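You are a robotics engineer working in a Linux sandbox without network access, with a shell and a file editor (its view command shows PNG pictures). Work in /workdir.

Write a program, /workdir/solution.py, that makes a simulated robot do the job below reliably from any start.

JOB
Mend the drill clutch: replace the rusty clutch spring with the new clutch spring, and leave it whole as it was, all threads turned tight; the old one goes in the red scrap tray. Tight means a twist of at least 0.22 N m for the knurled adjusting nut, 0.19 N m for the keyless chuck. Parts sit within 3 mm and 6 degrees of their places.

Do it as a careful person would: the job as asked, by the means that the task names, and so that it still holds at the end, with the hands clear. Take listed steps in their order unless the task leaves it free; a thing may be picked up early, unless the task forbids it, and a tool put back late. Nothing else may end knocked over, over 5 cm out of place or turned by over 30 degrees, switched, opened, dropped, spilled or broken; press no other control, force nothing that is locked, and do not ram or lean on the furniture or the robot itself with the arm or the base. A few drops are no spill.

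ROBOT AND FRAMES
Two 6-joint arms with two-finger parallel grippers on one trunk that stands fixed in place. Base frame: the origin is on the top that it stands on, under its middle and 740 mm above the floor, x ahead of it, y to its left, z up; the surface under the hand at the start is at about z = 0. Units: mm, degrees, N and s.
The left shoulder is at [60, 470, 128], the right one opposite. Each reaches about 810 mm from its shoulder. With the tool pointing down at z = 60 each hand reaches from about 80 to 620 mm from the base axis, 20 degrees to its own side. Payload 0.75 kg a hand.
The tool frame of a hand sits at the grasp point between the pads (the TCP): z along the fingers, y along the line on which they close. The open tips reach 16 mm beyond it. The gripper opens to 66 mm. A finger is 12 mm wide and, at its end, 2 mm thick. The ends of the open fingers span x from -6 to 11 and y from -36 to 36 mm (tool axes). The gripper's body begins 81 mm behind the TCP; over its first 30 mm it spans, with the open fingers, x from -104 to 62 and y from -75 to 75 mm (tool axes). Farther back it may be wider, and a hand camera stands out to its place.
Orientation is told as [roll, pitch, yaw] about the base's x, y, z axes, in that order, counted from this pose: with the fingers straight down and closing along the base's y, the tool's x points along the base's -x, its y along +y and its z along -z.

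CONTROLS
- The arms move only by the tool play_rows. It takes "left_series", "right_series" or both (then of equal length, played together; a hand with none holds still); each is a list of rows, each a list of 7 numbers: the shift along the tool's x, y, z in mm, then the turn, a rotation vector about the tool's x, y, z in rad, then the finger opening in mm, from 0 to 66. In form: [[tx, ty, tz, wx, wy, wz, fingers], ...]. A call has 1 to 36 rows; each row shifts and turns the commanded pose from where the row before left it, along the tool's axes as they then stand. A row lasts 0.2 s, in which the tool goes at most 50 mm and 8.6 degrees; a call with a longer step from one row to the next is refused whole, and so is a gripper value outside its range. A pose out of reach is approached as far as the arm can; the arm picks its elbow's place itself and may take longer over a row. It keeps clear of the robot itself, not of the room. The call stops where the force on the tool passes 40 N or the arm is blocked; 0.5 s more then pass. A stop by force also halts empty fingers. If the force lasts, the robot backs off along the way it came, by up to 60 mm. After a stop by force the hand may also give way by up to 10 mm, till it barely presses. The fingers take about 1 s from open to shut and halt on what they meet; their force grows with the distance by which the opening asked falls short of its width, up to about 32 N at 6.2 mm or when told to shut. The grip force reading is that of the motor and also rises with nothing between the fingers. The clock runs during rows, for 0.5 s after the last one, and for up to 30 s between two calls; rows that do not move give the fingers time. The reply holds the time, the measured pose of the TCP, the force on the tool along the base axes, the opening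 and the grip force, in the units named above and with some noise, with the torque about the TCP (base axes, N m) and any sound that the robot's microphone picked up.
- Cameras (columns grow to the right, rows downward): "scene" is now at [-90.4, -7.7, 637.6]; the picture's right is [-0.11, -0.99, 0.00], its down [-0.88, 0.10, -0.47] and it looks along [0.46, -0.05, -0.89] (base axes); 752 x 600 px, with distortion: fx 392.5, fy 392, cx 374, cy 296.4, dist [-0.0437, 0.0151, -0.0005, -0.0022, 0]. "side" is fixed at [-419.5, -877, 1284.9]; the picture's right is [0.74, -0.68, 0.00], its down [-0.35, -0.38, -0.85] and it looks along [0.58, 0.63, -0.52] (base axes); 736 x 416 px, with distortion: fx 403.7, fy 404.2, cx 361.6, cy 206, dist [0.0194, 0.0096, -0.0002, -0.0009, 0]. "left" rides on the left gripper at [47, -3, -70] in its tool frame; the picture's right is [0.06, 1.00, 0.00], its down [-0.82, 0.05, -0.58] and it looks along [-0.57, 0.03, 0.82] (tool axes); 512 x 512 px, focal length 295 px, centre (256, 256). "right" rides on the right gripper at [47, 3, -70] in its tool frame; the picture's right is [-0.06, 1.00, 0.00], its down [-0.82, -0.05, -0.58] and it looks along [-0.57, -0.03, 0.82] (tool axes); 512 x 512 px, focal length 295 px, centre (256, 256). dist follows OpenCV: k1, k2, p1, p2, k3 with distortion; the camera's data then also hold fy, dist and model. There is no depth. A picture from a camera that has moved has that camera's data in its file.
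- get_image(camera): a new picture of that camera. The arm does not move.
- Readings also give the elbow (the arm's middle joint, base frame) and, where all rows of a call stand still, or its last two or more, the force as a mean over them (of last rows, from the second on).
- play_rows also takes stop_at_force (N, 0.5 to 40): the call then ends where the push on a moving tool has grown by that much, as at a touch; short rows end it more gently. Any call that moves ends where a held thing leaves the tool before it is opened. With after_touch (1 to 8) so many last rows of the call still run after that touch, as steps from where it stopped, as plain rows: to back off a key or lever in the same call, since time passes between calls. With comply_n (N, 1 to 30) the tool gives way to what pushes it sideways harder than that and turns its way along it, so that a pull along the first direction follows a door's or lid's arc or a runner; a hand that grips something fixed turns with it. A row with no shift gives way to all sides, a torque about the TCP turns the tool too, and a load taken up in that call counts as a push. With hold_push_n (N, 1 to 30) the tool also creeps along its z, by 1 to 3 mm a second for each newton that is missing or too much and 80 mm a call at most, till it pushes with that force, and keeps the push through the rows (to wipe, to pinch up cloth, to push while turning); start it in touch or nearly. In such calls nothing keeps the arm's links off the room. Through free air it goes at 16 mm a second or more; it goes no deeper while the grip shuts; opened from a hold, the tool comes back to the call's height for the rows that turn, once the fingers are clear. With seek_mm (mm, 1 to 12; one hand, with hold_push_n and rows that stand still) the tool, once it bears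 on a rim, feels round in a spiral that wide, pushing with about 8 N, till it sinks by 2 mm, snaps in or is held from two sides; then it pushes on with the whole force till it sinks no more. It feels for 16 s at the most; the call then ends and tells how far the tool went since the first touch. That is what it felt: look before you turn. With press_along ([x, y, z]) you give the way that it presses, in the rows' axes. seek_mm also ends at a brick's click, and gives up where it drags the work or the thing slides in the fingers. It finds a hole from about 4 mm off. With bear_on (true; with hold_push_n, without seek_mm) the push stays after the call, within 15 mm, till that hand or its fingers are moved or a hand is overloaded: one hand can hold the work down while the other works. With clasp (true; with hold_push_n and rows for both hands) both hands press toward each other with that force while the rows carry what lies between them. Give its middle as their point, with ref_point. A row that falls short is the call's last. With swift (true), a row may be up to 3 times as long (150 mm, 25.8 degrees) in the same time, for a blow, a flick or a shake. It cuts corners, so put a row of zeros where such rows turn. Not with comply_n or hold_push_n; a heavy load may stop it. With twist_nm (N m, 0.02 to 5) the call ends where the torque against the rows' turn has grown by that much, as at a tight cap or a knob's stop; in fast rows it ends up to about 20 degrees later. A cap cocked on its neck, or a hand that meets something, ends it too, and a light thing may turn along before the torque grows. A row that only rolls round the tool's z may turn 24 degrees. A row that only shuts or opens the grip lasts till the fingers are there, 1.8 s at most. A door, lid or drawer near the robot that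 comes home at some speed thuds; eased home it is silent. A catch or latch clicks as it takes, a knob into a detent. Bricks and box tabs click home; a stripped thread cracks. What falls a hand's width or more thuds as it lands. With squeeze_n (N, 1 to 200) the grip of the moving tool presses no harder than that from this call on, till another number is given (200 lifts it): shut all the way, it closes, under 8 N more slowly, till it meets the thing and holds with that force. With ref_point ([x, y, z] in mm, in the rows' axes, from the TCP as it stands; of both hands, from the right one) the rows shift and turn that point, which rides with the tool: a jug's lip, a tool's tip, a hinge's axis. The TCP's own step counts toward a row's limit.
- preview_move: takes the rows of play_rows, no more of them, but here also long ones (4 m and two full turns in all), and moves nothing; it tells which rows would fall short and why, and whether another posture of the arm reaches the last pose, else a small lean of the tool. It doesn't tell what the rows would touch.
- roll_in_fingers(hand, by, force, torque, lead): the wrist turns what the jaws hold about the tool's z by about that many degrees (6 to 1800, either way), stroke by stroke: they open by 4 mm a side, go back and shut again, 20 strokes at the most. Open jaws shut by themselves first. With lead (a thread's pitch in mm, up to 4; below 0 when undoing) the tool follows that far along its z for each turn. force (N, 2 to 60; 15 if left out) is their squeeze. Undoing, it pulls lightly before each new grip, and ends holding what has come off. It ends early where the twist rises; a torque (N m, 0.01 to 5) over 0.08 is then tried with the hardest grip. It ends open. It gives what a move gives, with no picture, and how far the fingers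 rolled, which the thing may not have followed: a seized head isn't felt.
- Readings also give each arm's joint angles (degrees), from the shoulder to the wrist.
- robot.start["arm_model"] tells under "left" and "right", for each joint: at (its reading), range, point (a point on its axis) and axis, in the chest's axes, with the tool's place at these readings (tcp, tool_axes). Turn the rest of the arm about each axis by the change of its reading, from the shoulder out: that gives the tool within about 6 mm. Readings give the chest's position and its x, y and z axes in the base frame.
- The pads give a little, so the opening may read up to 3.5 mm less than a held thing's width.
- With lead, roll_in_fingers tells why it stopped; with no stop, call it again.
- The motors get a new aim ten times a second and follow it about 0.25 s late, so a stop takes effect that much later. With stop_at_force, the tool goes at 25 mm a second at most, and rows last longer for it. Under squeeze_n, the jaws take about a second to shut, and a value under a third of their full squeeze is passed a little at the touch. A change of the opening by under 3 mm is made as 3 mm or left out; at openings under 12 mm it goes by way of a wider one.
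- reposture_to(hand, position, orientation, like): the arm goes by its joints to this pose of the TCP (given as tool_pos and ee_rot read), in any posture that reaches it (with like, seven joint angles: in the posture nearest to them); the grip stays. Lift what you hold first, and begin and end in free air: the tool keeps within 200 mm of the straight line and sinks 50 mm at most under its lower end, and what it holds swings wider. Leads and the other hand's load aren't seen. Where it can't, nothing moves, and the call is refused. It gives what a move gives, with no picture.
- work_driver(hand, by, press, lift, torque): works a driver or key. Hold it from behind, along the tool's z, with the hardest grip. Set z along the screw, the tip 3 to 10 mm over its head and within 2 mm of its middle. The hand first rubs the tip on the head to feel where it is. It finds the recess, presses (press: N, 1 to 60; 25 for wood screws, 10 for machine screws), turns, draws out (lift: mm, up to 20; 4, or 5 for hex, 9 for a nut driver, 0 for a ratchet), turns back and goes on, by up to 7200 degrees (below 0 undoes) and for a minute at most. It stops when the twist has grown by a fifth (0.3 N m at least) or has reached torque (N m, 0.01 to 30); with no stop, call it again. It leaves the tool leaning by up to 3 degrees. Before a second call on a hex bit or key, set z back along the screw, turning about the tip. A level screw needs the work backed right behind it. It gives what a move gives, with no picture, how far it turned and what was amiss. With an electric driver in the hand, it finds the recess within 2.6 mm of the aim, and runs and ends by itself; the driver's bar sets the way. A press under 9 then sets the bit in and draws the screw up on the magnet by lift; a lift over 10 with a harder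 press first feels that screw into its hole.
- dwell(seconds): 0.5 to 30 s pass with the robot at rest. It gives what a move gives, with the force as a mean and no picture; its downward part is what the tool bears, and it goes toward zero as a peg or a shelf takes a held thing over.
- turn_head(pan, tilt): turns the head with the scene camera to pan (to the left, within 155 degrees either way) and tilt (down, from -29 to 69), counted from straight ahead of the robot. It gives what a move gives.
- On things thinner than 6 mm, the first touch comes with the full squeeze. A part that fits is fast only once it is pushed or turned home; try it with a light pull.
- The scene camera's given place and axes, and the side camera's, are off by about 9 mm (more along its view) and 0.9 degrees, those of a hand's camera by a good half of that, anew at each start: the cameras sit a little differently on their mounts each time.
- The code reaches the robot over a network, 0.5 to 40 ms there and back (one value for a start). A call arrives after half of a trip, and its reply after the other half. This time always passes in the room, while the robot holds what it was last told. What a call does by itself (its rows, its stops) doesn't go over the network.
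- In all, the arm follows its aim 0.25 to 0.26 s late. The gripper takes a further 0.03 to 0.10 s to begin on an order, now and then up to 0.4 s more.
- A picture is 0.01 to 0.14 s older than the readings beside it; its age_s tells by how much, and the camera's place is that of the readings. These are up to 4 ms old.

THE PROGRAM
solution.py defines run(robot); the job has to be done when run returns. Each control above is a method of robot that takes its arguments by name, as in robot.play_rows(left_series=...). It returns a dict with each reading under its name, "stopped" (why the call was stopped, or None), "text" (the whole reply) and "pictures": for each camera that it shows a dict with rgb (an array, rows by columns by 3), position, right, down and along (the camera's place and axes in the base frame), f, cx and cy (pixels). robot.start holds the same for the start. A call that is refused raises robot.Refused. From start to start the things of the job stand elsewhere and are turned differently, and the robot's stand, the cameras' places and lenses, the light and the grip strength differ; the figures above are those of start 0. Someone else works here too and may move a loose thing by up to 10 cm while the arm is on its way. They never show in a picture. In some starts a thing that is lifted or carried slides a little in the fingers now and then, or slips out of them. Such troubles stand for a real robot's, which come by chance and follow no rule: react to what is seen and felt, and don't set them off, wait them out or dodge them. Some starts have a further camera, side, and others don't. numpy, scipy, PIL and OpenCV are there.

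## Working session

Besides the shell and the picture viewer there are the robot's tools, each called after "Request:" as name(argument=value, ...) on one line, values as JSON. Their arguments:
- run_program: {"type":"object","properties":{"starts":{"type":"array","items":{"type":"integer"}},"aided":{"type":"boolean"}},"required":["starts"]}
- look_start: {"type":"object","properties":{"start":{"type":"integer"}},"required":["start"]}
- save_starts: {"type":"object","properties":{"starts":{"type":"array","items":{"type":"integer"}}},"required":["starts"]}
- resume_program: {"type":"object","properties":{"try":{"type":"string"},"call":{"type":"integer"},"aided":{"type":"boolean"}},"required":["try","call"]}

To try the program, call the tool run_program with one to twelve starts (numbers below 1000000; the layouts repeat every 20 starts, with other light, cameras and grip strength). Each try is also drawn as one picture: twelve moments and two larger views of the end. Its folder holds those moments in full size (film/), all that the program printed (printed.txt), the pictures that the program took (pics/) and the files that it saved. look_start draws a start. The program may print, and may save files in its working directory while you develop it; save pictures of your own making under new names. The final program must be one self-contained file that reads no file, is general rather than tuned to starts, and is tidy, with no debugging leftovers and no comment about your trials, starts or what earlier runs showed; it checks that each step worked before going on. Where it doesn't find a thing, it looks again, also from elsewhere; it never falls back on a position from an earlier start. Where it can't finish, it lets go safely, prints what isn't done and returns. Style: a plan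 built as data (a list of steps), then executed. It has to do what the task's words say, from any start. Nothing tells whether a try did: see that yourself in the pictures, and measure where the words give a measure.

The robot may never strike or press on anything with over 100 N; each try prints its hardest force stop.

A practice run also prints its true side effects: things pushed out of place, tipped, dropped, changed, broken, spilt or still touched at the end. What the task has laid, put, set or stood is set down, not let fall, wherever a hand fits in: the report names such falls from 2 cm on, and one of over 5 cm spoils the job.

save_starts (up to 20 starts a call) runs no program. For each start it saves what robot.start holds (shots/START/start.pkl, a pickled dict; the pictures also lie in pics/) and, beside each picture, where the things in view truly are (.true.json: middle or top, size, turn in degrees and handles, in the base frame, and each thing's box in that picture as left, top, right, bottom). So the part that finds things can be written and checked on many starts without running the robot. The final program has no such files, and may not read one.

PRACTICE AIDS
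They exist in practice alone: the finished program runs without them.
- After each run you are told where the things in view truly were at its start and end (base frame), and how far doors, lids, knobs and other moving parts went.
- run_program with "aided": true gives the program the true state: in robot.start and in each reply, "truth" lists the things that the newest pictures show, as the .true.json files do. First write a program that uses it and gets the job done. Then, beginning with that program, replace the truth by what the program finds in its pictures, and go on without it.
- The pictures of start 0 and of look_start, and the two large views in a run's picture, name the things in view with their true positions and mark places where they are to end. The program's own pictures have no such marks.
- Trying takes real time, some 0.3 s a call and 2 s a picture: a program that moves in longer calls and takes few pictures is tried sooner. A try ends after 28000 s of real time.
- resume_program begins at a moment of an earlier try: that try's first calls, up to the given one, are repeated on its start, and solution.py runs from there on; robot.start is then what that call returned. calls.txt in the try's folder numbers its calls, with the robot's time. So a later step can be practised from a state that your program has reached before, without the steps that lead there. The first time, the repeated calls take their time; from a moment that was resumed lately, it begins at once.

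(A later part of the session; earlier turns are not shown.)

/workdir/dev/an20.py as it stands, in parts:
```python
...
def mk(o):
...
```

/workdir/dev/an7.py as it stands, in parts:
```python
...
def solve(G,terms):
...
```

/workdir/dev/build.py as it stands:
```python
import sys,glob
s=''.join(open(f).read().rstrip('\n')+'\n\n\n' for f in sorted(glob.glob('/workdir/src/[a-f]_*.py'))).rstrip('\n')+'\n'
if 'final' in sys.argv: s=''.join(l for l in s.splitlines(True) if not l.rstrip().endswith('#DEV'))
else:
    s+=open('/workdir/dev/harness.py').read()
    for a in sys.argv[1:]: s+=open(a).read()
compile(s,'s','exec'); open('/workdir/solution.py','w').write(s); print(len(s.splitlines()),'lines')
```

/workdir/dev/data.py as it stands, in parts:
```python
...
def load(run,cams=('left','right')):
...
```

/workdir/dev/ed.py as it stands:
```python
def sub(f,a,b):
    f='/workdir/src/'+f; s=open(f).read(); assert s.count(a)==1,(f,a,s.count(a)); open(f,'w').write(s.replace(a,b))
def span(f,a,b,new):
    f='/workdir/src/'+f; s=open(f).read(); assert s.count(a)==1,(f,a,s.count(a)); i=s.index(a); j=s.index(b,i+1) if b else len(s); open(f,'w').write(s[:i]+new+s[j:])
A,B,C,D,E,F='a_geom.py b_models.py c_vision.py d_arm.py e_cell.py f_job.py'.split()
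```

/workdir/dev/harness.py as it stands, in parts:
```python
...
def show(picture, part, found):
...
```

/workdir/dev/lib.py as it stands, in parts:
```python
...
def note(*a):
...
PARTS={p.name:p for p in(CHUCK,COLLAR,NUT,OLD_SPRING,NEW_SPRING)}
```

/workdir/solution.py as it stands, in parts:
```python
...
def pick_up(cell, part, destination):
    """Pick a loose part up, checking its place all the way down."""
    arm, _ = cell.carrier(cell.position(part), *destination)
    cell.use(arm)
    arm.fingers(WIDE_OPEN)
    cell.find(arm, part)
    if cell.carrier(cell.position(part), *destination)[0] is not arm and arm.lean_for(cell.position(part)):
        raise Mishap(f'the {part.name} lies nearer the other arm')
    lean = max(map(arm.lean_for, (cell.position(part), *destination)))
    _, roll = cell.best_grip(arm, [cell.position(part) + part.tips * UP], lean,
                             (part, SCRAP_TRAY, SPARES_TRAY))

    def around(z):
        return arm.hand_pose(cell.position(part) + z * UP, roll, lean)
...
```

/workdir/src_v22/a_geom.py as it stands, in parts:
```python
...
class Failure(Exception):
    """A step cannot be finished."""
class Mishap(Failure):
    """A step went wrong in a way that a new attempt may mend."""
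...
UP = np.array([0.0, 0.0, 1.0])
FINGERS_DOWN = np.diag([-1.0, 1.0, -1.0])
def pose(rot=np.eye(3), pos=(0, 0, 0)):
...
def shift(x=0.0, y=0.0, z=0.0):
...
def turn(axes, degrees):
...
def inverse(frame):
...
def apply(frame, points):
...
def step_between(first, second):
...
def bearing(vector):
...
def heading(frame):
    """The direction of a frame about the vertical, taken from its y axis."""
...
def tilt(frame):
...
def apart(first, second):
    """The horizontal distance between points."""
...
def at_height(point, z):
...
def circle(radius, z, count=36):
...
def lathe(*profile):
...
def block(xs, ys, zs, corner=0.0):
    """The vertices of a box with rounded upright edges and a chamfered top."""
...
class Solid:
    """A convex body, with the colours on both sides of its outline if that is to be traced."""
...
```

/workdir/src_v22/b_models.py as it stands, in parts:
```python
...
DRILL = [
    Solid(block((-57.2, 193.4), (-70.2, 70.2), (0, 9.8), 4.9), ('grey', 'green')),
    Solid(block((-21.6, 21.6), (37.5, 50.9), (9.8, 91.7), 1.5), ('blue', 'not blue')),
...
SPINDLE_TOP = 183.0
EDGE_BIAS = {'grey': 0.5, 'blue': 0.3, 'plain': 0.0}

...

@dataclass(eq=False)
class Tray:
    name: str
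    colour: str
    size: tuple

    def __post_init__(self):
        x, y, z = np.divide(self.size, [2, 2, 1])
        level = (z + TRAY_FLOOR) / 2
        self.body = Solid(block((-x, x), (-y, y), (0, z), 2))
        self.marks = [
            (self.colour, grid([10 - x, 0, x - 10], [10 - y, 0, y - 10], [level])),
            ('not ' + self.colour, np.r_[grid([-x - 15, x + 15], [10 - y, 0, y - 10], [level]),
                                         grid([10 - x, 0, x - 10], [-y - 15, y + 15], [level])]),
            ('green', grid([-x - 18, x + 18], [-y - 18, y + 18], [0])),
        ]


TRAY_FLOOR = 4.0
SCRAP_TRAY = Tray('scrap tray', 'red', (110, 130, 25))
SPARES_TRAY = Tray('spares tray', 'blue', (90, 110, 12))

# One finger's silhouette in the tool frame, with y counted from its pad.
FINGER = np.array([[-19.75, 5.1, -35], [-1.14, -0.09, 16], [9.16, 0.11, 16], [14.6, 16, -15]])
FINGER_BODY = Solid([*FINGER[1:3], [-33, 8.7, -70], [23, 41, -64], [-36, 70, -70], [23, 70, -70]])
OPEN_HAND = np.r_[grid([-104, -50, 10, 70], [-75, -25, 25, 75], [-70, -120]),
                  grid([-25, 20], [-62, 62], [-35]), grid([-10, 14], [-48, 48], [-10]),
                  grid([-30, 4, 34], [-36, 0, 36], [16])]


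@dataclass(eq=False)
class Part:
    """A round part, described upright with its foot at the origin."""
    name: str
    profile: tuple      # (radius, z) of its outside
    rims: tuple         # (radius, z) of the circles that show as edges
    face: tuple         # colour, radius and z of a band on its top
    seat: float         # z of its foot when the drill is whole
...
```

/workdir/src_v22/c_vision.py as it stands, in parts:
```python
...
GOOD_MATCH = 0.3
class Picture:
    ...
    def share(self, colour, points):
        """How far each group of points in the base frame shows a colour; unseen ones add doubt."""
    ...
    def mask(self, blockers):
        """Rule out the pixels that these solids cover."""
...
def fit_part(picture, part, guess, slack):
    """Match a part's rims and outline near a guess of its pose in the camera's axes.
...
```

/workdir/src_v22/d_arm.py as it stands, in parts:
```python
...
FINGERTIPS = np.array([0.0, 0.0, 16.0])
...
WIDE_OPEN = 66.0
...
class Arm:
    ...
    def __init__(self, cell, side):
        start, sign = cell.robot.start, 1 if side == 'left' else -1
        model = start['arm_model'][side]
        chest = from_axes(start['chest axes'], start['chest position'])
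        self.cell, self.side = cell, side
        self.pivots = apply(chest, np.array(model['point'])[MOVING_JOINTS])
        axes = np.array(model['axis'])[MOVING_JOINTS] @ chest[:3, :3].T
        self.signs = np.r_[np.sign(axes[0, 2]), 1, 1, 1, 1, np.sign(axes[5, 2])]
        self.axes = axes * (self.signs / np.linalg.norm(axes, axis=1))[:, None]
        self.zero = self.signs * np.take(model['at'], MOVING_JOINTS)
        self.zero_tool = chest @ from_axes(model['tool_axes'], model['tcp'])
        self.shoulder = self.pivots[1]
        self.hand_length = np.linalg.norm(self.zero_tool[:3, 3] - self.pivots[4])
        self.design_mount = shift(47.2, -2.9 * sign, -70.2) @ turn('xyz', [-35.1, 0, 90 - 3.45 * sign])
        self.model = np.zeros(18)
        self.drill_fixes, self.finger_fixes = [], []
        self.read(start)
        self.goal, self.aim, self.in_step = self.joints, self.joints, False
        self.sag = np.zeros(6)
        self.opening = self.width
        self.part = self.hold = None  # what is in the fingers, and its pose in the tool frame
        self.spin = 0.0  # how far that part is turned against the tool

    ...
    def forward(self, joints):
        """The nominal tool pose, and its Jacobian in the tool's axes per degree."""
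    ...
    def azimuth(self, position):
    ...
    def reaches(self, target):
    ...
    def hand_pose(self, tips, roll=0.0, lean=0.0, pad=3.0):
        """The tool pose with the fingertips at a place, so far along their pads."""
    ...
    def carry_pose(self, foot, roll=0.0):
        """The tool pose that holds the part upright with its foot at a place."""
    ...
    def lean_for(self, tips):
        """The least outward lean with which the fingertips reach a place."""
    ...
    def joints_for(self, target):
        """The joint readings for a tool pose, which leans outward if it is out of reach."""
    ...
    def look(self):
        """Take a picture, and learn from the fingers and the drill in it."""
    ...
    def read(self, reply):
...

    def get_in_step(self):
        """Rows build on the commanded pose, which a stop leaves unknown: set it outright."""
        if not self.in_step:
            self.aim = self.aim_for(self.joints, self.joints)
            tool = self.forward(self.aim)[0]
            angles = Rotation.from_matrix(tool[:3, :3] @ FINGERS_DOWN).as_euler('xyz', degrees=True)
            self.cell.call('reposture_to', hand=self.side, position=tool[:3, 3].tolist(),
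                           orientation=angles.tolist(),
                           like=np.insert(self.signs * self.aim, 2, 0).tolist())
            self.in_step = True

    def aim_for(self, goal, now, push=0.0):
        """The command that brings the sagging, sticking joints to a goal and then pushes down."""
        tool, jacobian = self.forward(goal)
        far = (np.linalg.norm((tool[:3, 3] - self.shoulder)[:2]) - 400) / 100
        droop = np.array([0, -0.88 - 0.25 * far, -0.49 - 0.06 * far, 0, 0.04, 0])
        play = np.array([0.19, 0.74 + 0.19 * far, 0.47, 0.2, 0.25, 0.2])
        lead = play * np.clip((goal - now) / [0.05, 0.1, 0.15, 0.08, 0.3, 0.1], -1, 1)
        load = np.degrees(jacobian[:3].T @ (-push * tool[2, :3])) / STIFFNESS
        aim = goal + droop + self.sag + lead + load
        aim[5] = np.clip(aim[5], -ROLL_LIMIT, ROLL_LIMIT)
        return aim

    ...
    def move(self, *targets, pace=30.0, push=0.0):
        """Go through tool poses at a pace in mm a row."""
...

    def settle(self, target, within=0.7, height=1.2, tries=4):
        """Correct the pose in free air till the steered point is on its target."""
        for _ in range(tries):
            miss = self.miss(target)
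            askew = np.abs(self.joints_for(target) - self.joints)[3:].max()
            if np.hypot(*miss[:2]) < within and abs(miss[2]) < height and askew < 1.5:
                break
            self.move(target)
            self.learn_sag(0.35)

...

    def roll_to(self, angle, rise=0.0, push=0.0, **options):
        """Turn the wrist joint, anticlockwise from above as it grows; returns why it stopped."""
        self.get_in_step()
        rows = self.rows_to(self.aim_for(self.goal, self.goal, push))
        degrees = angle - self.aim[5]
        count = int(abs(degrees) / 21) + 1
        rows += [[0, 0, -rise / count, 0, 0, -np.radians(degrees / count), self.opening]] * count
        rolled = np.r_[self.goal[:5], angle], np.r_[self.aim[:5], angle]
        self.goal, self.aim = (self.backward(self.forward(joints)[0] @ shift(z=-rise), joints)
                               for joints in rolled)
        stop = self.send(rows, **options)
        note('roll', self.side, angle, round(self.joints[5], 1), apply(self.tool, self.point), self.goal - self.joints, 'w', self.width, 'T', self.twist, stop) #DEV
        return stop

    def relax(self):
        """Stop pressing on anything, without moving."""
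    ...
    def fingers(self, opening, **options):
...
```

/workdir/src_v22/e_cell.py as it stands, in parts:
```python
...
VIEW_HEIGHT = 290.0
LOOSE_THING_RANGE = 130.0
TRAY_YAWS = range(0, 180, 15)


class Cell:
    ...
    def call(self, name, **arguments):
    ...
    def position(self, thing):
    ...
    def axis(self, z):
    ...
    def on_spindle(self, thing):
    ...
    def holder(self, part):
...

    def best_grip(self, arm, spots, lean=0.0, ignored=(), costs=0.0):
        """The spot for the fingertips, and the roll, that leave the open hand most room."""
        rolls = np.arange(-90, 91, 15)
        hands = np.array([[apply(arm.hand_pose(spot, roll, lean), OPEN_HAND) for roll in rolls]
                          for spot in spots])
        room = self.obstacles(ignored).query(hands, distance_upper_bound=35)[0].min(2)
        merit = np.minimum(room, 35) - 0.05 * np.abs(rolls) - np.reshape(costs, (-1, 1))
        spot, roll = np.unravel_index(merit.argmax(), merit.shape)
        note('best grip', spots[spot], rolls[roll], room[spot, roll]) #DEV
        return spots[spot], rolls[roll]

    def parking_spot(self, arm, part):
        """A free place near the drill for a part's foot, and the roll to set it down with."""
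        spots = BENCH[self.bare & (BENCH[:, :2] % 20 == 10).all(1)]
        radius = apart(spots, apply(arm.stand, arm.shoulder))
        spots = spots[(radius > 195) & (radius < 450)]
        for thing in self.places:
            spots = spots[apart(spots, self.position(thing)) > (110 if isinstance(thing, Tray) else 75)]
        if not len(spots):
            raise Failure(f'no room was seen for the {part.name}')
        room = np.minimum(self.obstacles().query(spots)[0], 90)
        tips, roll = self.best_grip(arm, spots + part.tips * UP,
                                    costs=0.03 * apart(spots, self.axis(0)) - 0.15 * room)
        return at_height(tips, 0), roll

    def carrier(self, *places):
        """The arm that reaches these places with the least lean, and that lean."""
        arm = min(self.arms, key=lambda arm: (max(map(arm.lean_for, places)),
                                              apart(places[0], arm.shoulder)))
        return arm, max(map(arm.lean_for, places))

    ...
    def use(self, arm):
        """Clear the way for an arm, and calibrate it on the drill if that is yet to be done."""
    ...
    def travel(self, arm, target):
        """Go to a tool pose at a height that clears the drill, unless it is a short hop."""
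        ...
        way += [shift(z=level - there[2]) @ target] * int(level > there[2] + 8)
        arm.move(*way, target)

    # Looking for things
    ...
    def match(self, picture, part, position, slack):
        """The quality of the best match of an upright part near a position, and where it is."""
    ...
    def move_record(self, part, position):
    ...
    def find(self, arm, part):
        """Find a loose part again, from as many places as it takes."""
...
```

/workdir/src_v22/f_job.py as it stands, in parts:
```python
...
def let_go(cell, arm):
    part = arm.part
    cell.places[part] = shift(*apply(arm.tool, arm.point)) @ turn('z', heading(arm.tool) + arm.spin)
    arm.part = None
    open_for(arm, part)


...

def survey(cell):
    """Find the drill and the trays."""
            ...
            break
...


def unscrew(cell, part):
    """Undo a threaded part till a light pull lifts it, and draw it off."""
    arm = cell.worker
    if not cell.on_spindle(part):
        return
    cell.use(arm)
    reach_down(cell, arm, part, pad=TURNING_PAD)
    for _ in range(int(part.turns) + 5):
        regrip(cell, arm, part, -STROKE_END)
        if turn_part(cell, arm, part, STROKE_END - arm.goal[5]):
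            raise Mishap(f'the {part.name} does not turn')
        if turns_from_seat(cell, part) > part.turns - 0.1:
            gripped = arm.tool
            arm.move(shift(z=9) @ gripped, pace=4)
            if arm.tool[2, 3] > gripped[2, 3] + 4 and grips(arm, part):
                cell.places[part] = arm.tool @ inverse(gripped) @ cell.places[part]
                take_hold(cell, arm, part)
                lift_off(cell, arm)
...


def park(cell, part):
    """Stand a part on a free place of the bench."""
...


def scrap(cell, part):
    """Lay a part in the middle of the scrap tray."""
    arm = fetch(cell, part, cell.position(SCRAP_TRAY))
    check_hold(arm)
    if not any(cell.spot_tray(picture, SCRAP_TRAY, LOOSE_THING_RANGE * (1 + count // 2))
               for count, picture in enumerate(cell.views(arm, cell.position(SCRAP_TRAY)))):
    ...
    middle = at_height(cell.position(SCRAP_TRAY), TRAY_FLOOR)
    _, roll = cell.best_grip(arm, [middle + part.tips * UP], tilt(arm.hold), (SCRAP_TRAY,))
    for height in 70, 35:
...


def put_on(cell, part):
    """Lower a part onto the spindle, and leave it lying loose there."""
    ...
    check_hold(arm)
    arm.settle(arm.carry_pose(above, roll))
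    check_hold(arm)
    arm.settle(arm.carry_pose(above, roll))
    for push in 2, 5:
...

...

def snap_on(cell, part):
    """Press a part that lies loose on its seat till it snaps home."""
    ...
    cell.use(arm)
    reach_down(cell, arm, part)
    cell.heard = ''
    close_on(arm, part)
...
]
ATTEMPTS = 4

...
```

```bash
cd /workdir/dev; python3 - <<'E'
from ed import *
sub(B,"{'grey': 0.5, 'blue': 0.3, 'plain': 0.0}","{'grey': 0.7, 'blue': 0.6, 'plain': 0.0}")
sub(B,"block((-57.2, 193.4), (-70.2, 70.2)","block((-57.3, 193.5), (-70.3, 70.3)")
E
cat > an26.py <<'E'
from an20 import *
bias={'022_start0':-2.7,'022_start1':-.8,'022_start13':-.5,'022_start18':-2.3,'022_start6':-1.5,'022_start8':-1.5}
held=pickle.load(open('held.pkl','rb'))
def face(pic,part,f):
    return float(pic.share(part.face[0], apply(pic.pose@f, circle(*part.face[1:],16))))
rng=np.random.default_rng(0)
for o in held:
    part=PARTS[o[0]]
    if sys.argv[1] not in o[0]: continue
    pic,T=mk(o); pic.mask(pic.blockers); T=T@shift(z=bias[o[1]]); eye=inverse(T)[:3,3]; F=T@turn('z',bearing(-eye))
    s=''
    for slide in 0,7:
        for slack in (4,.6,4,4),(4,.6,12,12):
            q,f=fit_part(pic,part,F@shift(z=slide),slack); e=step_between(F,f)
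            s+=' | %.2f %.2f %4.1f %5.1f %5.1f'%(q,face(pic,part,f),e[0],e[2],np.degrees(e[4]))
    print(o[0][:6],o[1][9:].ljust(2),s,flush=True)
E
(python3 an26.py spring > /tmp/a & python3 an26.py nut > /tmp/b;  python3 an26.py c >> /tmp/b; wait); cat /tmp/a /tmp/b
```

```text
rusty  0   | 0.50 0.93  0.7  -0.4  -1.3 | 0.50 0.93  0.9  -0.7  -1.4 | 0.49 0.93  0.1   0.4  -0.3 | 0.51 0.93  0.8  -0.1  -4.4
new sp 0   | 0.59 0.72 -0.1   1.6  -0.7 | 0.62 0.83  0.3   1.5 -10.0 | 0.59 0.74 -0.2   1.9  -0.4 | 0.62 0.83  0.5   1.6 -10.4
new sp 0   | 0.59 0.73  1.0   0.8  -1.3 | 0.61 0.84  1.6   0.3  -9.6 | 0.59 0.73  0.9   1.1  -0.8 | 0.61 0.84  1.6   0.2  -9.1
rusty  1   | 0.52 0.95  1.1  -1.3  -2.6 | 0.53 0.95  1.7  -2.0  -3.2 | 0.51 0.95 -0.6   0.3   0.3 | 0.52 0.95  0.8  -1.0  -1.8
new sp 1   | 0.58 0.81  2.5  -3.3  -5.2 | 0.61 0.93  3.8  -9.2  -0.4 | 0.51 0.80 -1.5   1.0  -5.1 | 0.53 0.76  3.4  -5.1   2.4
new sp 1   | 0.59 0.81  2.2  -3.4  -3.3 | 0.59 0.90  1.9 -12.4   8.9 | 0.47 0.76 -3.5   3.1  -0.6 | 0.59 0.81  2.0  -3.3  -3.1
rusty  18  | 0.51 0.95  0.6  -1.4  -2.0 | 0.51 0.95  0.6  -1.2  -2.5 | 0.48 0.95 -0.2   0.4  -1.4 | 0.51 0.95  0.6  -1.4  -2.4
new sp 18  | 0.59 0.90  1.7  -1.9  -1.9 | 0.59 0.90  1.7  -1.9  -1.9 | 0.55 0.87 -0.8   0.4  -0.5 | 0.62 0.87  2.0  -1.3 -12.6
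rusty  6   | 0.49 0.95  0.3  -1.6  -0.7 | 0.49 0.95  0.9  -1.9  -1.8 | 0.46 0.95 -1.3   0.3   1.9 | 0.49 0.95  0.2  -1.4  -0.4
new sp 6   | 0.60 0.78  1.1  -1.9   0.2 | 0.61 0.78  1.4  -1.7  -5.1 | 0.54 0.85 -1.6   2.1   0.1 | 0.62 0.75  2.2  -1.8 -11.6
rusty  8   | 0.49 0.94  0.3  -1.0  -1.4 | 0.49 0.91  0.6  -1.5  -1.7 | 0.48 0.91 -0.2   0.2  -1.3 | 0.49 0.91  0.4  -0.9  -1.7
new sp 8   | 0.59 0.89  1.0  -0.9  -5.2 | 0.60 0.89  1.6  -1.3  -5.9 | 0.54 0.75 -2.4   0.4   1.8 | 0.60 0.89  1.6  -1.3  -5.5
adjust 1   | 0.66 0.98  0.8  -1.4  -0.7 | 0.66 0.98  0.8  -1.4  -0.9 | 0.61 0.98 -0.4   0.4   0.8 | 0.65 0.98  0.9  -1.5  -1.0
adjust 1   | 0.65 0.98  1.0  -1.6  -0.1 | 0.65 0.99  1.2  -1.9  -0.7 | 0.61 0.98 -0.7   0.4   1.2 | 0.65 0.98  1.1  -1.8  -0.0
adjust 18  | 0.63 0.96 -0.2  -0.3   0.7 | 0.63 0.96 -0.2  -0.3   0.7 | 0.62 0.95 -0.7   0.5   1.9 | 0.63 0.96 -0.2  -0.2   0.7
adjust 18  | 0.60 0.95 -0.2   0.3   0.1 | 0.60 0.95 -0.2   0.3   0.1 | 0.60 0.95 -0.3   0.5   0.5 | 0.61 0.96 -0.2   0.0   0.5
adjust 6   | 0.63 0.99  0.2  -0.4  -1.4 | 0.63 0.99  0.3  -0.4  -1.6 | 0.59 0.98 -0.6   0.6   0.3 | 0.63 0.99  0.2  -0.5  -1.1
adjust 6   | 0.63 0.99  1.6  -1.3  -2.6 | 0.63 0.99  1.6  -1.3  -3.0 | 0.59 0.99 -0.0   0.7   0.3 | 0.63 0.99  1.7  -1.5  -2.9
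adjust 8   | 0.65 0.99 -0.6   0.2   1.3 | 0.65 0.99 -0.7   0.4   1.5 | 0.64 0.99 -1.0   0.9   1.9 | 0.65 0.99 -0.6   0.2   1.3
adjust 8   | 0.65 0.99  0.4  -1.4  -0.1 | 0.65 0.99  0.4  -1.6   0.2 | 0.62 0.98 -1.4   1.0   2.7 | 0.65 0.99  0.2  -1.2   0.2
collar 0   | 0.60 1.00 -0.3   0.4   0.7 | 0.60 1.00 -0.3   0.4   0.7 | 0.59 0.99 -0.7   0.9   0.3 | 0.60 1.00 -0.0   0.3   0.6
collar 0   | 0.59 1.00 -0.2   0.0   0.0 | 0.59 1.00 -0.2   0.0   0.0 | 0.48 1.00 -2.3   0.9   2.0 | 0.59 1.00 -0.2   0.0   0.0
chuck 0   | 0.61 1.00 -1.8   0.0   2.0 | 0.61 1.00 -2.0   0.0   2.2 | 0.60 1.00 -1.9   0.1   1.9 | 0.61 1.00 -2.0  -0.1   2.2
chuck 0   | 0.62 1.00 -0.7   0.7   1.3 | 0.62 1.00 -0.9   0.8   1.5 | 0.61 1.00 -0.8   0.7   1.3 | 0.61 1.00 -0.7   0.7   1.4
collar 1   | 0.63 1.00 -0.4   0.0   0.6 | 0.63 1.00 -0.4   0.0   0.6 | 0.59 1.00 -1.4   0.8   1.4 | 0.64 1.00 -0.6   0.3   0.0
collar 1   | 0.64 1.00  0.6   0.0   0.0 | 0.64 1.00  0.6   0.0   0.0 | 0.59 1.00 -0.6   0.3   1.4 | 0.64 1.00  0.6  -0.0  -0.6
chuck 1   | 0.58 1.00 -1.9   0.4   2.7 | 0.58 1.00 -1.5   0.4   2.2 | 0.58 1.00 -1.4   0.6   2.0 | 0.58 1.00 -1.7   0.5   2.4
chuck 1   | 0.58 1.00 -1.0  -0.3   1.3 | 0.58 1.00 -1.0  -0.3   1.5 | 0.57 1.00 -1.2   0.0   1.3 | 0.59 1.00 -1.3  -0.2   1.6
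collar 6   | 0.63 1.00  0.2   0.0   0.6 | 0.62 1.00  0.2   0.2   0.6 | 0.56 1.00 -1.3   0.5   2.7 | 0.62 1.00 -0.3   0.2   1.3
collar 6   | 0.62 1.00  0.3   0.0   0.0 | 0.61 1.00  0.1   0.2   0.0 | 0.50 1.00 -2.1   1.1   2.1 | 0.62 1.00 -0.1   0.3   0.0
chuck 6   | 0.61 1.00 -0.3   0.1   0.7 | 0.61 1.00 -0.7   0.0   1.3 | 0.60 1.00 -0.1   0.1   0.6 | 0.63 1.00 -0.4   0.1   0.8
chuck 6   | 0.60 1.00 -0.4  -0.3   0.7 | 0.60 1.00 -0.4  -0.3   0.7 | 0.61 1.00 -0.6   0.1   0.6 | 0.62 1.00 -1.1  -0.5   1.4
collar 8   | 0.61 1.00  0.1  -0.7   0.0 | 0.61 1.00  0.3  -0.5  -0.6 | 0.49 1.00 -2.2   0.8   1.5 | 0.60 1.00  0.4  -0.7  -0.6
collar 8   | 0.61 1.00 -0.2  -0.3   0.0 | 0.61 1.00 -0.4  -0.1   0.0 | 0.53 1.00 -2.2   0.5   2.1 | 0.61 1.00 -0.4  -0.1   0.0
chuck 8   | 0.55 1.00 -1.3  -0.2   2.0 | 0.56 1.00 -1.5  -0.3   2.1 | 0.55 1.00 -1.5  -0.0   2.0 | 0.56 1.00 -1.0  -0.2   1.5
chuck 8   | 0.55 1.00 -0.9  -0.4   2.0 | 0.56 1.00 -1.1  -0.8   2.3 | 0.55 1.00 -1.0  -0.0   2.0 | 0.55 1.00 -1.2  -0.3   2.2
```

```bash
cd /workdir/dev; python3 - <<'E'
from ed import *
# ---- models
span(B,"@dataclass(eq=False)\nclass Part:",None,'''@dataclass(eq=False)
class Part:
    """A round part, described upright with its foot at the origin."""
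    name: str
    profile: tuple          # (radius, z) of its outside
    rims: tuple             # (radius, z) of the circles that show as edges
    face: tuple             # colour, radius and z of a band on its top
    seat: float             # z of its foot when the drill is whole
    entered: float          # z of its foot when it lies loose on the spindle
    tips: float             # z of the fingertips on it while it is carried
    turning_tips: float = 0
    squeeze: float = 40
    vagueness: float = 3    # how far off its height may look in a picture
    pitch: float = 0
    tight: float = 0

    def __post_init__(self):
        self.body = Solid(lathe(*self.profile))
        self.radius, self.height = np.max(self.profile, axis=0)
        self.marks = [(self.face[0], circle(*self.face[1:], 16)),
                      ('coloured', circle(self.radius + 4 + self.height / 6, self.height / 2, 16))]


CHUCK = Part('chuck', ((20, 0), (20.8, 17), (20.8, 44), (11, 58), (5, 63)),
             ((20, 0), (19, 45.5), (11, 58)), ('plain', 9, 58),
             seat=174, entered=179, tips=14, turning_tips=14, pitch=1.27, tight=0.19)
COLLAR = Part('collar', ((26.5, 0), (26.5, 35), (26, 39)),
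              ((26.3, 0), (26, 39), (9, 39)), ('plain', 17, 39),
              seat=134, entered=135, tips=6)
NUT = Part('adjusting nut', ((19.8, 0), (19.8, 12)),
           ((19.6, 0), (19.6, 12), (11.5, 12)), ('brass', 15.5, 12),
           seat=156, entered=168, tips=2, turning_tips=-3, pitch=2, tight=0.22)
OLD_SPRING, NEW_SPRING = (
    Part(name, ((16, 0), (16, 15)), ((15.5, 1), (15.8, 14), (12.8, 14)), (colour, 14.3, 14),
         seat=140, entered=140, tips=3.5, squeeze=15, vagueness=6)
    for name, colour in (('rusty spring', 'rust'), ('new spring', 'grey')))
''')
# ---- arm
sub(D,"        self.sag = np.zeros(6)\n","        self.trim = np.zeros(3)  # what is added to the command to make up for a load\n")
span(D,"    def get_in_step(self):","    def aim_for(",'''    def command(self, aim):
        """Set the commanded posture outright; rows only add to it, and their errors add up."""
        tool = self.forward(aim)[0]
        angles = Rotation.from_matrix(tool[:3, :3] @ FINGERS_DOWN).as_euler('xyz', degrees=True)
        self.in_step = False
        reply = self.cell.call('reposture_to', hand=self.side, position=tool[:3, 3].tolist(),
                               orientation=angles.tolist(),
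                               like=np.insert(self.signs * aim, 2, 0).tolist())
        if reply['stopped']:
            raise Mishap(f'the {self.side} arm was stopped: {reply["stopped"]}')
        self.aim, self.in_step = aim, True

    def get_in_step(self):
        """Make the commanded posture known again after a stop."""
        if not self.in_step:
            self.goal, self.trim = self.joints, np.zeros(3)
            self.command(self.aim_for(self.goal, self.goal))

''')
sub(D,"        aim = goal + droop + self.sag + lead + load\n","        trim = np.linalg.solve(jacobian, np.r_[self.trim @ tool[:3, :3], 0, 0, 0])\n        aim = goal + droop + lead + load + trim\n")
span(D,"    def settle(","    def roll_to(",'''    def settle(self, target, within=0.8, height=1.5, tries=4):
        """Correct the pose in free air till the steered point is on its target."""
        self.goal = self.joints_for(target)
        for _ in range(tries):
            self.command(self.aim_for(self.goal, self.joints))
            miss = self.miss(target)
            note('settle', self.side, apply(self.tool, self.point), 'miss', miss, self.goal - self.joints, 'trim', self.trim) #DEV
            if np.hypot(*miss[:2]) < within and abs(miss[2]) < height:
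                break
            self.trim = np.clip(self.trim - 0.4 * miss, -4, 4)

''')
sub(D,'''                self.goal, self.aim, self.in_step = self.joints, self.joints, False
''','''                self.goal, self.in_step = self.joints, False
''')
# ---- cell
span(E,"    def best_grip(","    def parking_spot(",'''    def best_grip(self, arm, spots, leans=(0,), ignored=(), costs=0.0):
        """The spot for the fingertips, the roll and the lean that leave the open hand most room."""
        obstacles, options = self.obstacles(ignored), []
        for roll, lean in product(range(-165, 166, 15), leans):
            hands = [arm.hand_pose(spot, roll, lean) for spot in spots]
            room = obstacles.query([apply(hand, OPEN_HAND) for hand in hands],
                                   distance_upper_bound=35)[0].min(1).clip(0, 35)
            merit = room - 0.05 * abs(roll) - 0.4 * lean - costs - 100 * (room < LEAST_ROOM)
            merit -= [0 if arm.reaches(hand) else 100 for hand in hands]
            options.append((merit.max(), room[merit.argmax()], merit.argmax(), roll, lean))
        _, room, spot, roll, lean = max(options)
        note('best grip', spots[spot], roll, lean, room) #DEV
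        if room < LEAST_ROOM:
            raise Failure('there is no room for the hand')
        return spots[spot], roll, lean

''')
span(E,"        room = np.minimum(self.obstacles()","    def carrier(",'''        room = np.minimum(self.obstacles().query(spots)[0], 120)
        costs = 0.02 * apart(spots, self.axis(0)) - 0.15 * room
        best = costs.argsort()[:40]
        tips, roll, _ = self.best_grip(arm, spots[best] + part.tips * UP, [tilt(arm.hold)],
                                       costs=costs[best])
        return at_height(tips, 0), roll

''')
sub(E,"LOOSE_THING_RANGE = 130.0\n","LOOSE_THING_RANGE = 130.0\nLEAST_ROOM = 10.0\n")
sub(E,"        arm.move(*way, target)\n","        arm.trim = np.zeros(3)\n        arm.move(*way, target)\n")
E
cat > /tmp/new_f.py <<'E'
# ---------------------------------------------------------------- handling

STROKE_END = 160.0
TURNING_PAD = 1.0
WRIST_FRICTION = 0.13  # N m that a twist reading may owe to the wrist itself
CLEAR_OF_SPINDLE = SPINDLE_TOP + 8


def grips(arm, part):
    return -4.5 < arm.width - 2 * part.radius < 2


def close_on(arm, part):
    arm.fingers(0, squeeze_n=part.squeeze)
    if not grips(arm, part):
        raise Mishap(f'the fingers missed the {part.name}')


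def open_for(arm, part):
    opening = min(WIDE_OPEN, 2 * part.radius + 20)
    if arm.opening != opening:
        arm.fingers(opening)


def take_hold(cell, arm, part):
    """Note that the part between the shut fingers now goes with the hand."""
    place = cell.places.pop(part)
    arm.spin = heading(place) - heading(arm.tool)
    arm.part, arm.hold = part, inverse(arm.tool) @ place @ turn('z', -arm.spin)
    lean = np.degrees(np.arctan2(-arm.hold[0, 2], -arm.hold[2, 2]))
    arm.hold = shift(arm.hold[0, 3], 0, arm.hold[2, 3]) @ turn('y', lean) @ pose(FINGERS_DOWN)


def let_go(cell, arm, foot):
    part = arm.part
    cell.places[part] = shift(*foot) @ turn('z', heading(arm.tool) + arm.spin)
    arm.part = None
    open_for(arm, part)


def check_hold(arm):
    """See how the part sits in the fingers, since it may have slid; returns the picture."""
    part = arm.part
    if not grips(arm, part):
        raise Mishap(f'the {part.name} slipped out')
    picture = arm.look()
    near, far = (fit_part(picture, part, inverse(arm.mount) @ arm.hold, slack)
                 for slack in ((4, 0.6, 4, 4), (8, 0.6, 14, 16)))
    quality, found = far if far[0] > near[0] + 0.05 else near
    change = step_between(arm.hold, arm.mount @ found) #DEV
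    note('hold', part.name, round(near[0], 2), round(far[0], 2), (arm.mount @ found)[:3, 3], 'change', change[:3], np.degrees(change[4]), lambda: show(picture, part, found)) #DEV
    if quality < GOOD_MATCH:
        raise Mishap(f'the {part.name} is not seen upright in the fingers')
    arm.hold = arm.mount @ found
    arm.hold[1, 3] = 0
    return picture


def hangs_low(arm):
    """Whether the held part has slid so far that the fingers have little of it left."""
    tips = apply(inverse(arm.hold), FINGERTIPS)[2]
    return arm.part.height - tips < 0.55 * (arm.part.height - arm.part.tips)


# On the spindle

def see_on_spindle(cell, arm, part):
    """Check a part on the spindle; tells whether it is at its noted height, else corrects that."""
    foot = cell.position(part)[2]
    slack = max(8, part.entered - part.seat + 3)
    quality, seen = cell.match(arm.look(), part, cell.axis(foot), (2, 2, slack, 0))
    if quality < GOOD_MATCH:
        raise Mishap(f'the {part.name} is not seen on the spindle')
    if abs(seen[2] - foot) > part.vagueness:
        cell.move_record(part, cell.axis(seen[2]))
    return abs(seen[2] - foot) <= part.vagueness


def reach_down(cell, arm, part, tips, lean=0.0, pad=3.0):
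    """Put the open fingers around a part on the spindle."""
    def at(z):
        return arm.hand_pose(cell.axis(z), 0, lean, pad)

    open_for(arm, part)
    if apart(apply(arm.tool, FINGERTIPS), cell.axis(0)) > 8:
        cell.travel(arm, at(cell.top + 14))
        arm.look()
        arm.settle(at(cell.top + 14), 1.5, 5)
    arm.move(at(cell.position(part)[2] + tips), pace=12)
    see_on_spindle(cell, arm, part)
    arm.settle(at(cell.position(part)[2] + tips))


def take_off(cell, part, destination):
    """Grip a part that is not screwed on, and draw it up the spindle till it is clear."""
    arm, lean = cell.carrier(cell.axis(CLEAR_OF_SPINDLE + part.tips), *destination)
    cell.use(arm)
    reach_down(cell, arm, part, part.tips, lean)
    close_on(arm, part)
    foot = cell.position(part)
    take_hold(cell, arm, part)
    if part.pitch:
        arm.roll_to(arm.goal[5] + 30)
    roll = heading(arm.tool) - arm.azimuth(foot)
    for height in [foot[2] + 12] * bool(part.pitch) + [CLEAR_OF_SPINDLE + 4]:
        arm.move(arm.carry_pose(cell.axis(height), roll), pace=6)
        if apply(arm.tool, arm.point)[2] < (foot[2] + height) / 2 - 1:
            arm.relax()
            let_go(cell, arm, foot)
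            raise Mishap(f'the {part.name} does not come off')
    check_hold(arm)
    if hangs_low(arm):
        lay_on_spindle(cell, arm, roll)
        raise Mishap(f'the {part.name} slid in the fingers')
    return arm


def lay_on_spindle(cell, arm, roll):
    """Lower the held part from above the spindle till it rests, and let go."""
    def at(z):
        return arm.carry_pose(cell.axis(z), roll)

    part = arm.part
    arm.settle(at(CLEAR_OF_SPINDLE), height=3)
    check_hold(arm)
    arm.settle(at(CLEAR_OF_SPINDLE), height=3)
    arm.move(at(part.entered + 6), pace=6)
    arm.settle(at(part.entered + 6), height=3, tries=2)
    for push in 2, 5:
        arm.move(at(part.entered - 2), pace=4, push=push)
        above = apply(arm.tool, arm.point)[2] - part.entered
        if above < 2.5 and not part.pitch:
            break
    if above > 2.5 or (part.pitch and above < -4):
        arm.move(at(CLEAR_OF_SPINDLE), pace=6)
        raise Mishap(f'the {part.name} did not find its place on the spindle')
    arm.relax()
    let_go(cell, arm, cell.axis(part.entered))
    if not see_on_spindle(cell, arm, part):
        raise Mishap(f'the {part.name} does not lie in its place on the spindle')


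def regrip(cell, arm, part, angle):
    """Turn the open hand back around a part on the spindle, and grip it again."""
    open_for(arm, part)
    tips = cell.axis(cell.position(part)[2] + part.turning_tips)
    arm.get_in_step()
    arm.goal = arm.joints_for(arm.hand_pose(tips, arm.joints[5] + arm.model[5], pad=0))
    if arm.roll_to(angle):
        raise Mishap(f'the open hand met something at the {part.name}')
    arm.settle(arm.hand_pose(tips, angle + arm.model[5], pad=TURNING_PAD), 1.5, 3, 2)
    close_on(arm, part)


def turn_part(cell, arm, part, degrees, **options):
    """Turn a gripped part off (above 0) or on, following its thread; returns why it stopped."""
    begin, foot = arm.joints[5], cell.position(part)[2]

    def foot_after(angle):
        return np.clip(foot + part.pitch * angle / 360, part.seat, part.entered)

    stop = arm.roll_to(arm.goal[5] + degrees, foot_after(degrees) - foot, **options)
    cell.move_record(part, cell.axis(foot_after(arm.joints[5] - begin)))
    if not grips(arm, part):
        raise Mishap(f'the fingers slid off the {part.name}')
    return stop


def tighten(cell, arm, part, degrees):
    """Turn on in small steps, by so much at most; tells whether the twist got well above tight."""
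    firm = 0
    while degrees > 0:
        if arm.goal[5] < -STROKE_END:
            regrip(cell, arm, part, 0)
        step = 5 if arm.twist < 0.2 else 1.5
        turn_part(cell, arm, part, -step, push=2)
        degrees -= step
        firm += arm.twist > part.tight + WRIST_FRICTION
        if firm >= 6 or arm.twist > part.tight + 2 * WRIST_FRICTION:
            return True
    return False


def run_down(cell, arm, part):
    """Screw a part on, in long strokes till it is near its seat; tells whether it got tight."""
    free = max(0, 360 * (cell.position(part)[2] - part.seat) / part.pitch - 25)
    for _ in range(int(free / STROKE_END / 2) + 6):
        regrip(cell, arm, part, STROKE_END)
        last = 0 <= free < 2 * STROKE_END
        stop = turn_part(cell, arm, part, -free if last else -2 * STROKE_END, push=2, twist_nm=0.45)
        slow = 30 if stop else 120 if last else 0
        free -= STROKE_END - arm.joints[5] + slow
        if tighten(cell, arm, part, slow):
            return True
    return False


# On the bench

def pick_up(cell, part, destination):
    """Pick a loose part up, checking its place all the way down."""
    arm, _ = cell.carrier(cell.position(part), *destination)
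    cell.use(arm)
    open_for(arm, COLLAR)
    cell.find(arm, part)
    foot = cell.position(part)
    if cell.carrier(foot, *destination)[0] is not arm and arm.lean_for(foot):
        raise Mishap(f'the {part.name} lies nearer the other arm')
    least = max(map(arm.lean_for, (foot, *destination)))
    _, roll, lean = cell.best_grip(arm, [foot + part.tips * UP], range(least, max(least, 32) + 1, 8),
                                   (part, SCRAP_TRAY, SPARES_TRAY))

    def around(z):
        return arm.hand_pose(cell.position(part) + z * UP, roll, lean)

    def has_moved(slack):
        quality, seen = cell.match(arm.look(), part, cell.position(part), slack)
        if quality < GOOD_MATCH:
            raise Mishap(f'the {part.name} is no longer where it was')
        moved = apart(seen, cell.position(part)) > 2.5
        cell.move_record(part, seen)
        return moved

    cell.travel(arm, around(part.height + 25))
    has_moved((14, 14, 0, 0))
    open_for(arm, part)
    for _ in range(3):
        arm.settle(around(part.height + 10), 1.5, 5)
        if not has_moved((10, 10, 0, 0)):
            break
    arm.move(around(part.tips + 2), pace=10)
    has_moved((6, 6, 2, 0))
    arm.settle(around(part.tips), 1.0)
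    close_on(arm, part)
    foot = cell.position(part)
    take_hold(cell, arm, part)
    arm.move(shift(z=25) @ arm.tool, pace=10)
    check_hold(arm)
    if hangs_low(arm):
        set_down(cell, arm, foot, roll)
        raise Mishap(f'the {part.name} slid in the fingers')
    return arm


def set_down(cell, arm, foot, roll):
    """Lower the held part till it stands, let go and come up."""
    part = arm.part
    arm.move(arm.carry_pose(foot + 8 * UP, roll), pace=12)
    for push in 2, 5:
        arm.move(arm.carry_pose(foot - UP, roll), pace=4, push=push)
        if apply(arm.tool, arm.point)[2] < foot[2] + 2:
            break
    if not grips(arm, part) or apply(arm.tool, arm.point)[2] > foot[2] + 8:
        raise Mishap(f'the {part.name} did not come down to its place')
    arm.relax()
    let_go(cell, arm, at_height(apply(arm.tool, arm.point), foot[2]))
    arm.move(shift(z=part.height + 20) @ arm.tool, pace=15)
    quality, seen = cell.match(arm.look(), part, cell.position(part), (8, 8, 0, 0))
    if quality < GOOD_MATCH:
        raise Mishap(f'the {part.name} does not stand where it was put')
    cell.move_record(part, seen)


def fetch(cell, part, *destination):
    """The arm that holds a part, after taking it from wherever it is."""
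    take = take_off if cell.on_spindle(part) else pick_up
    return cell.holder(part) or take(cell, part, destination)


# ---------------------------------------------------------------- the steps

E
python3 - <<'E'
from ed import *
s=open('/workdir/src/f_job.py').read()
i=s.index('def survey(cell)')
open('/workdir/src/f_job.py','w').write(open('/tmp/new_f.py').read()+s[i:])
span(F,"def unscrew(cell, part):","def park(",'''def unscrew(cell, part):
    """Undo a threaded part, and lift it off."""
    arm = cell.worker
    if cell.on_spindle(part):
        cell.use(arm)
        reach_down(cell, arm, part, part.turning_tips, pad=TURNING_PAD)
        turns = (part.entered - cell.position(part)[2]) / part.pitch
        for _ in range(max(1, int(turns * 180 / STROKE_END + 1))):
            regrip(cell, arm, part, -STROKE_END)
            if turn_part(cell, arm, part, 2 * STROKE_END):
                raise Mishap(f'the {part.name} does not turn')
        open_for(arm, part)
        arm.roll_to(0)
        fetch(cell, part)


''')
sub(F,"    _, roll = cell.best_grip(arm, [middle + part.tips * UP], tilt(arm.hold), (SCRAP_TRAY,))","    _, roll, _ = cell.best_grip(arm, [middle + part.tips * UP], [tilt(arm.hold)], (SCRAP_TRAY,))")
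sub(F,'''cell.position(SCRAP_TRAY))
    check_hold(arm)
''','''cell.position(SCRAP_TRAY))
''')
span(F,"    arm.settle(arm.carry_pose(above, roll))\n    check_hold(arm)\n    arm.settle","def snap_on(",'''    lay_on_spindle(cell, arm, roll)


def screw_on(cell, part):
    """Run a threaded part down to its seat, and tighten it."""
    arm = cell.worker
    cell.use(arm)
    reach_down(cell, arm, part, part.turning_tips, pad=TURNING_PAD)
    tight = run_down(cell, arm, part)
    open_for(arm, part)
    arm.roll_to(0)
    if not tight:
        put_on(cell, part)
        raise Mishap(f'the {part.name} had not caught its thread')
    cell.move_record(part, cell.axis(part.seat))
    if not see_on_spindle(cell, arm, part):
        raise Mishap(f'the {part.name} is tight but not on its seat')


''')
sub(F,"    reach_down(cell, arm, part)\n","    reach_down(cell, arm, part, part.tips)\n")
sub(F,'''            part = arm.part
            let_go(cell, arm)
            cell.move_record(part, at_height(cell.position(part), 0))
''','''            let_go(cell, arm, at_height(apply(arm.tool, arm.point), 0))
''')
sub(F,"ATTEMPTS = 4","ATTEMPTS = 5")
E
cd /workdir; python3 dev/build.py
```

```text
1566 lines
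```

```bash
cd /workdir/dev; python3 - <<'E'
from ed import *
sub(F,"    open_for(arm, COLLAR)\n","    arm.fingers(WIDE_OPEN)\n")
sub(F,'''            let_go(cell, arm, at_height(apply(arm.tool, arm.point), 0))
''','''            foot = at_height(apply(arm.tool, arm.point), 0)
            let_go(cell, arm, cell.axis(arm.part.entered) if apart(foot, cell.axis(0)) < 8 else foot)
''')
E
cd /workdir; python3 dev/build.py; python3 -m pyflakes solution.py 2>&1 | head
```

```text
1567 lines
python3.13: No module named pyflakes
```

Request:
run_program(starts=[13,18], aided=true)

```text
start 13: the program ran to its end; ended at 628 s after 448 calls; force stops 0; side effects: none; picture: runs/024_start13/film.png
truly, at the start (base frame, mm): clutch spring middle [202.0, 156.0, 12.0], turned -93.0 degrees; clutch collar middle [280.0, 0.0, 154.0], turned -90.0 degrees; keyless chuck middle [280.0, 0.0, 206.0], turned -90.0 degrees; red scrap tray top [290.0, -200.0, 4.0], turned -90.0 degrees; leaflet middle [499.0, 336.0, 133.0], turned -100.0 degrees; scrap tray middle [290.0, -200.0, 13.0], turned -90.0 degrees
truly, at the end (base frame, mm): clutch spring middle [280.0, 0.0, 148.0], turned -168.0 degrees; knurled adjusting nut middle [280.0, 0.0, 162.0], turned -44.0 degrees; clutch collar middle [280.0, 0.0, 154.0], turned -92.0 degrees; keyless chuck middle [280.0, 0.0, 206.0], turned 49.0 degrees; rusty clutch spring middle [289.0, -202.0, 12.0], turned -114.0 degrees; red scrap tray top [290.0, -200.0, 4.0], turned -90.0 degrees; leaflet middle [499.0, 336.0, 133.0], turned -100.0 degrees; scrap tray middle [290.0, -200.0, 13.0], turned -90.0 degrees
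Setback: the right arm was stopped: stopped in row 7 (right hand): the held thing left the tool; the commanded pose is now the measured one.
The new spring is in, the drill is whole and tight, and the old spring is scrapped.
clock 628.0 calls 448 pics 76 cpu 33

start 18: the program ran to its end; ended at 571 s after 394 calls; force stops 0; side effects: none; picture: runs/024_start18/film.png
truly, at the start (base frame, mm): clutch spring middle [118.0, 312.0, 12.0], turned -66.0 degrees; clutch collar middle [180.0, 100.0, 154.0], turned -90.0 degrees; keyless chuck middle [180.0, 100.0, 206.0], turned -90.0 degrees; red scrap tray top [190.0, -100.0, 4.0], turned -90.0 degrees; leaflet middle [576.0, 276.0, 133.0], turned -89.0 degrees; spares tray middle [118.0, 312.0, 6.0], turned -66.0 degrees
truly, at the end (base frame, mm): clutch collar middle [180.0, 100.0, 154.0], turned -90.0 degrees; keyless chuck middle [180.0, 100.0, 206.0], turned 72.0 degrees; rusty clutch spring middle [187.0, -102.0, 12.0], turned -51.0 degrees; red scrap tray top [190.0, -100.0, 4.0], turned -90.0 degrees; leaflet middle [576.0, 276.0, 133.0], turned -89.0 degrees; spares tray middle [118.0, 312.0, 6.0], turned -66.0 degrees
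The new spring is in, the drill is whole and tight, and the old spring is scrapped.
clock 570.8 calls 394 pics 66 cpu 31
```

```bash
cd /workdir; grep -n "=====\|MISHAP\|heard" runs/024_start13/notes.txt | cut -c1-170 | head -30; grep " hold " runs/024_start13/notes.txt | sed -E 's/ +/ /g' | cut -c1-150
```

```text
1:   0.0 c0   p-1  ===== find the drill and the trays
5:   0.0 c0   p-1  ===== unscrew the chuck
88:  91.4 c56  p8   ===== set the chuck aside
103: 103.7 c65  p10  ===== pull the collar off and set it aside
114: 117.2 c74  p12  TEXT ['heard: pop']
132: 128.4 c83  p15  ===== unscrew the adjusting nut
198: 221.8 c134 p19  ===== set the nut aside
212: 233.7 c142 p21  ===== put the rusty spring in the scrap tray
252: 263.4 c167 p28  ===== put the new spring on
324: 315.0 c206 p41  ===== put the nut on
353: 336.1 c222 p46  MISHAP the right arm was stopped: stopped in row 7 (right hand): the held thing left the tool; the commanded pose is now the measured one
406: 367.7 c255 p54  ===== screw the nut tight
493: 480.4 c331 p56  ===== put the collar on
541: 509.7 c358 p64  ===== press the collar home
549: 515.3 c365 p65  TEXT ['heard: snap']
553: 517.0 c367 p65  ===== put the chuck on
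599: 544.7 c393 p73  ===== screw the chuck tight
660: 622.9 c447 p75  ===== clear the hands
 91.4 c56 p8 hold chuck 0.60 0.59 [ 3.5 0. 28.9] change [-0.7 0. 3.4] -0.00
 96.2 c58 p9 hold chuck 0.62 0.62 [ 3.2 -0.2 29.2] change [ 0.2 -0.2 -0.3] 0.00
 117.2 c75 p13 hold collar 0.65 0.66 [ 2.1 0.1 22.2] change [0.5 0.1 0.6] -0.67
 122.0 c77 p14 hold collar 0.65 0.65 [ 2.3 0. 22.5] change [-0.2 0. -0.3] 0.06
 221.8 c134 p19 hold adjusting nut 0.66 0.66 [ 3. 0. 17.2] change [ 0.2 0. -0.4] -0.06
 227.2 c136 p20 hold adjusting nut 0.69 0.69 [ 3. 0. 17.2] change [ 0. 0. -0.] -0.06
 249.8 c155 p24 hold rusty spring 0.50 0.50 [ 1.8 0.6 19. ] change [ 1.6 0.6 -0. ] -3.33
 255.2 c159 p26 hold rusty spring 0.54 0.55 [ 2. 0.3 19.9] change [-0.3 0.3 -0.9] 1.38
 257.1 c161 p27 hold rusty spring 0.54 0.54 [ 2. 0.3 19.9] change [ 0. 0.3 -0. ] 0.00
 300.5 c194 p38 hold new spring 0.60 0.61 [ 3.4 0.3 21.8] change [ 0.3 0.3 -0.4] -1.25
 305.9 c196 p39 hold new spring 0.51 0.56 [ 2.9 -0.3 21.1] change [ 0.5 -0.3 0.6] 0.59
 307.1 c198 p40 hold new spring 0.55 0.55 [ 4.1 -0.2 19.4] change [-1.1 -0.2 1.7] -4.55
 333.2 c221 p46 hold adjusting nut 0.67 0.67 [ 3. 0. 17.3] change [0. 0. 0.3] -0.67
 352.2 c240 p51 hold adjusting nut 0.66 0.66 [ 3.4 0. 18.2] change [0.8 0. 0.1] -0.61
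 357.1 c242 p52 hold adjusting nut 0.63 0.63 [ 3.5 0.1 18.2] change [-0.1 0.1 -0. ] 0.05
 359.2 c245 p53 hold adjusting nut 0.65 0.65 [ 3.4 0. 18.2] change [ 0.1 0. -0. ] -0.67
 496.2 c347 p61 hold collar 0.65 0.65 [ 1.8 0. 19. ] change [-0.3 0. 0.7] 0.04
 500.7 c349 p62 hold collar 0.62 0.62 [ 1.9 0.1 20. ] change [-0.1 0.1 -1. ] 0.67
 502.1 c351 p63 hold collar 0.62 0.62 [ 1.7 0.1 20. ] change [0.2 0.1 0. ] -0.63
 532.1 c381 p70 hold chuck 0.59 0.59 [ 3.2 0. 29.8] change [-0.2 0. 0.3] -0.00
 536.5 c383 p71 hold chuck 0.63 0.63 [ 2.9 -0.2 30. ] change [ 0.2 -0.2 -0.2] -0.00
 538.0 c385 p72 hold chuck 0.63 0.63 [ 2.9 0. 30. ] change [-0. 0. 0.] -0.00
```

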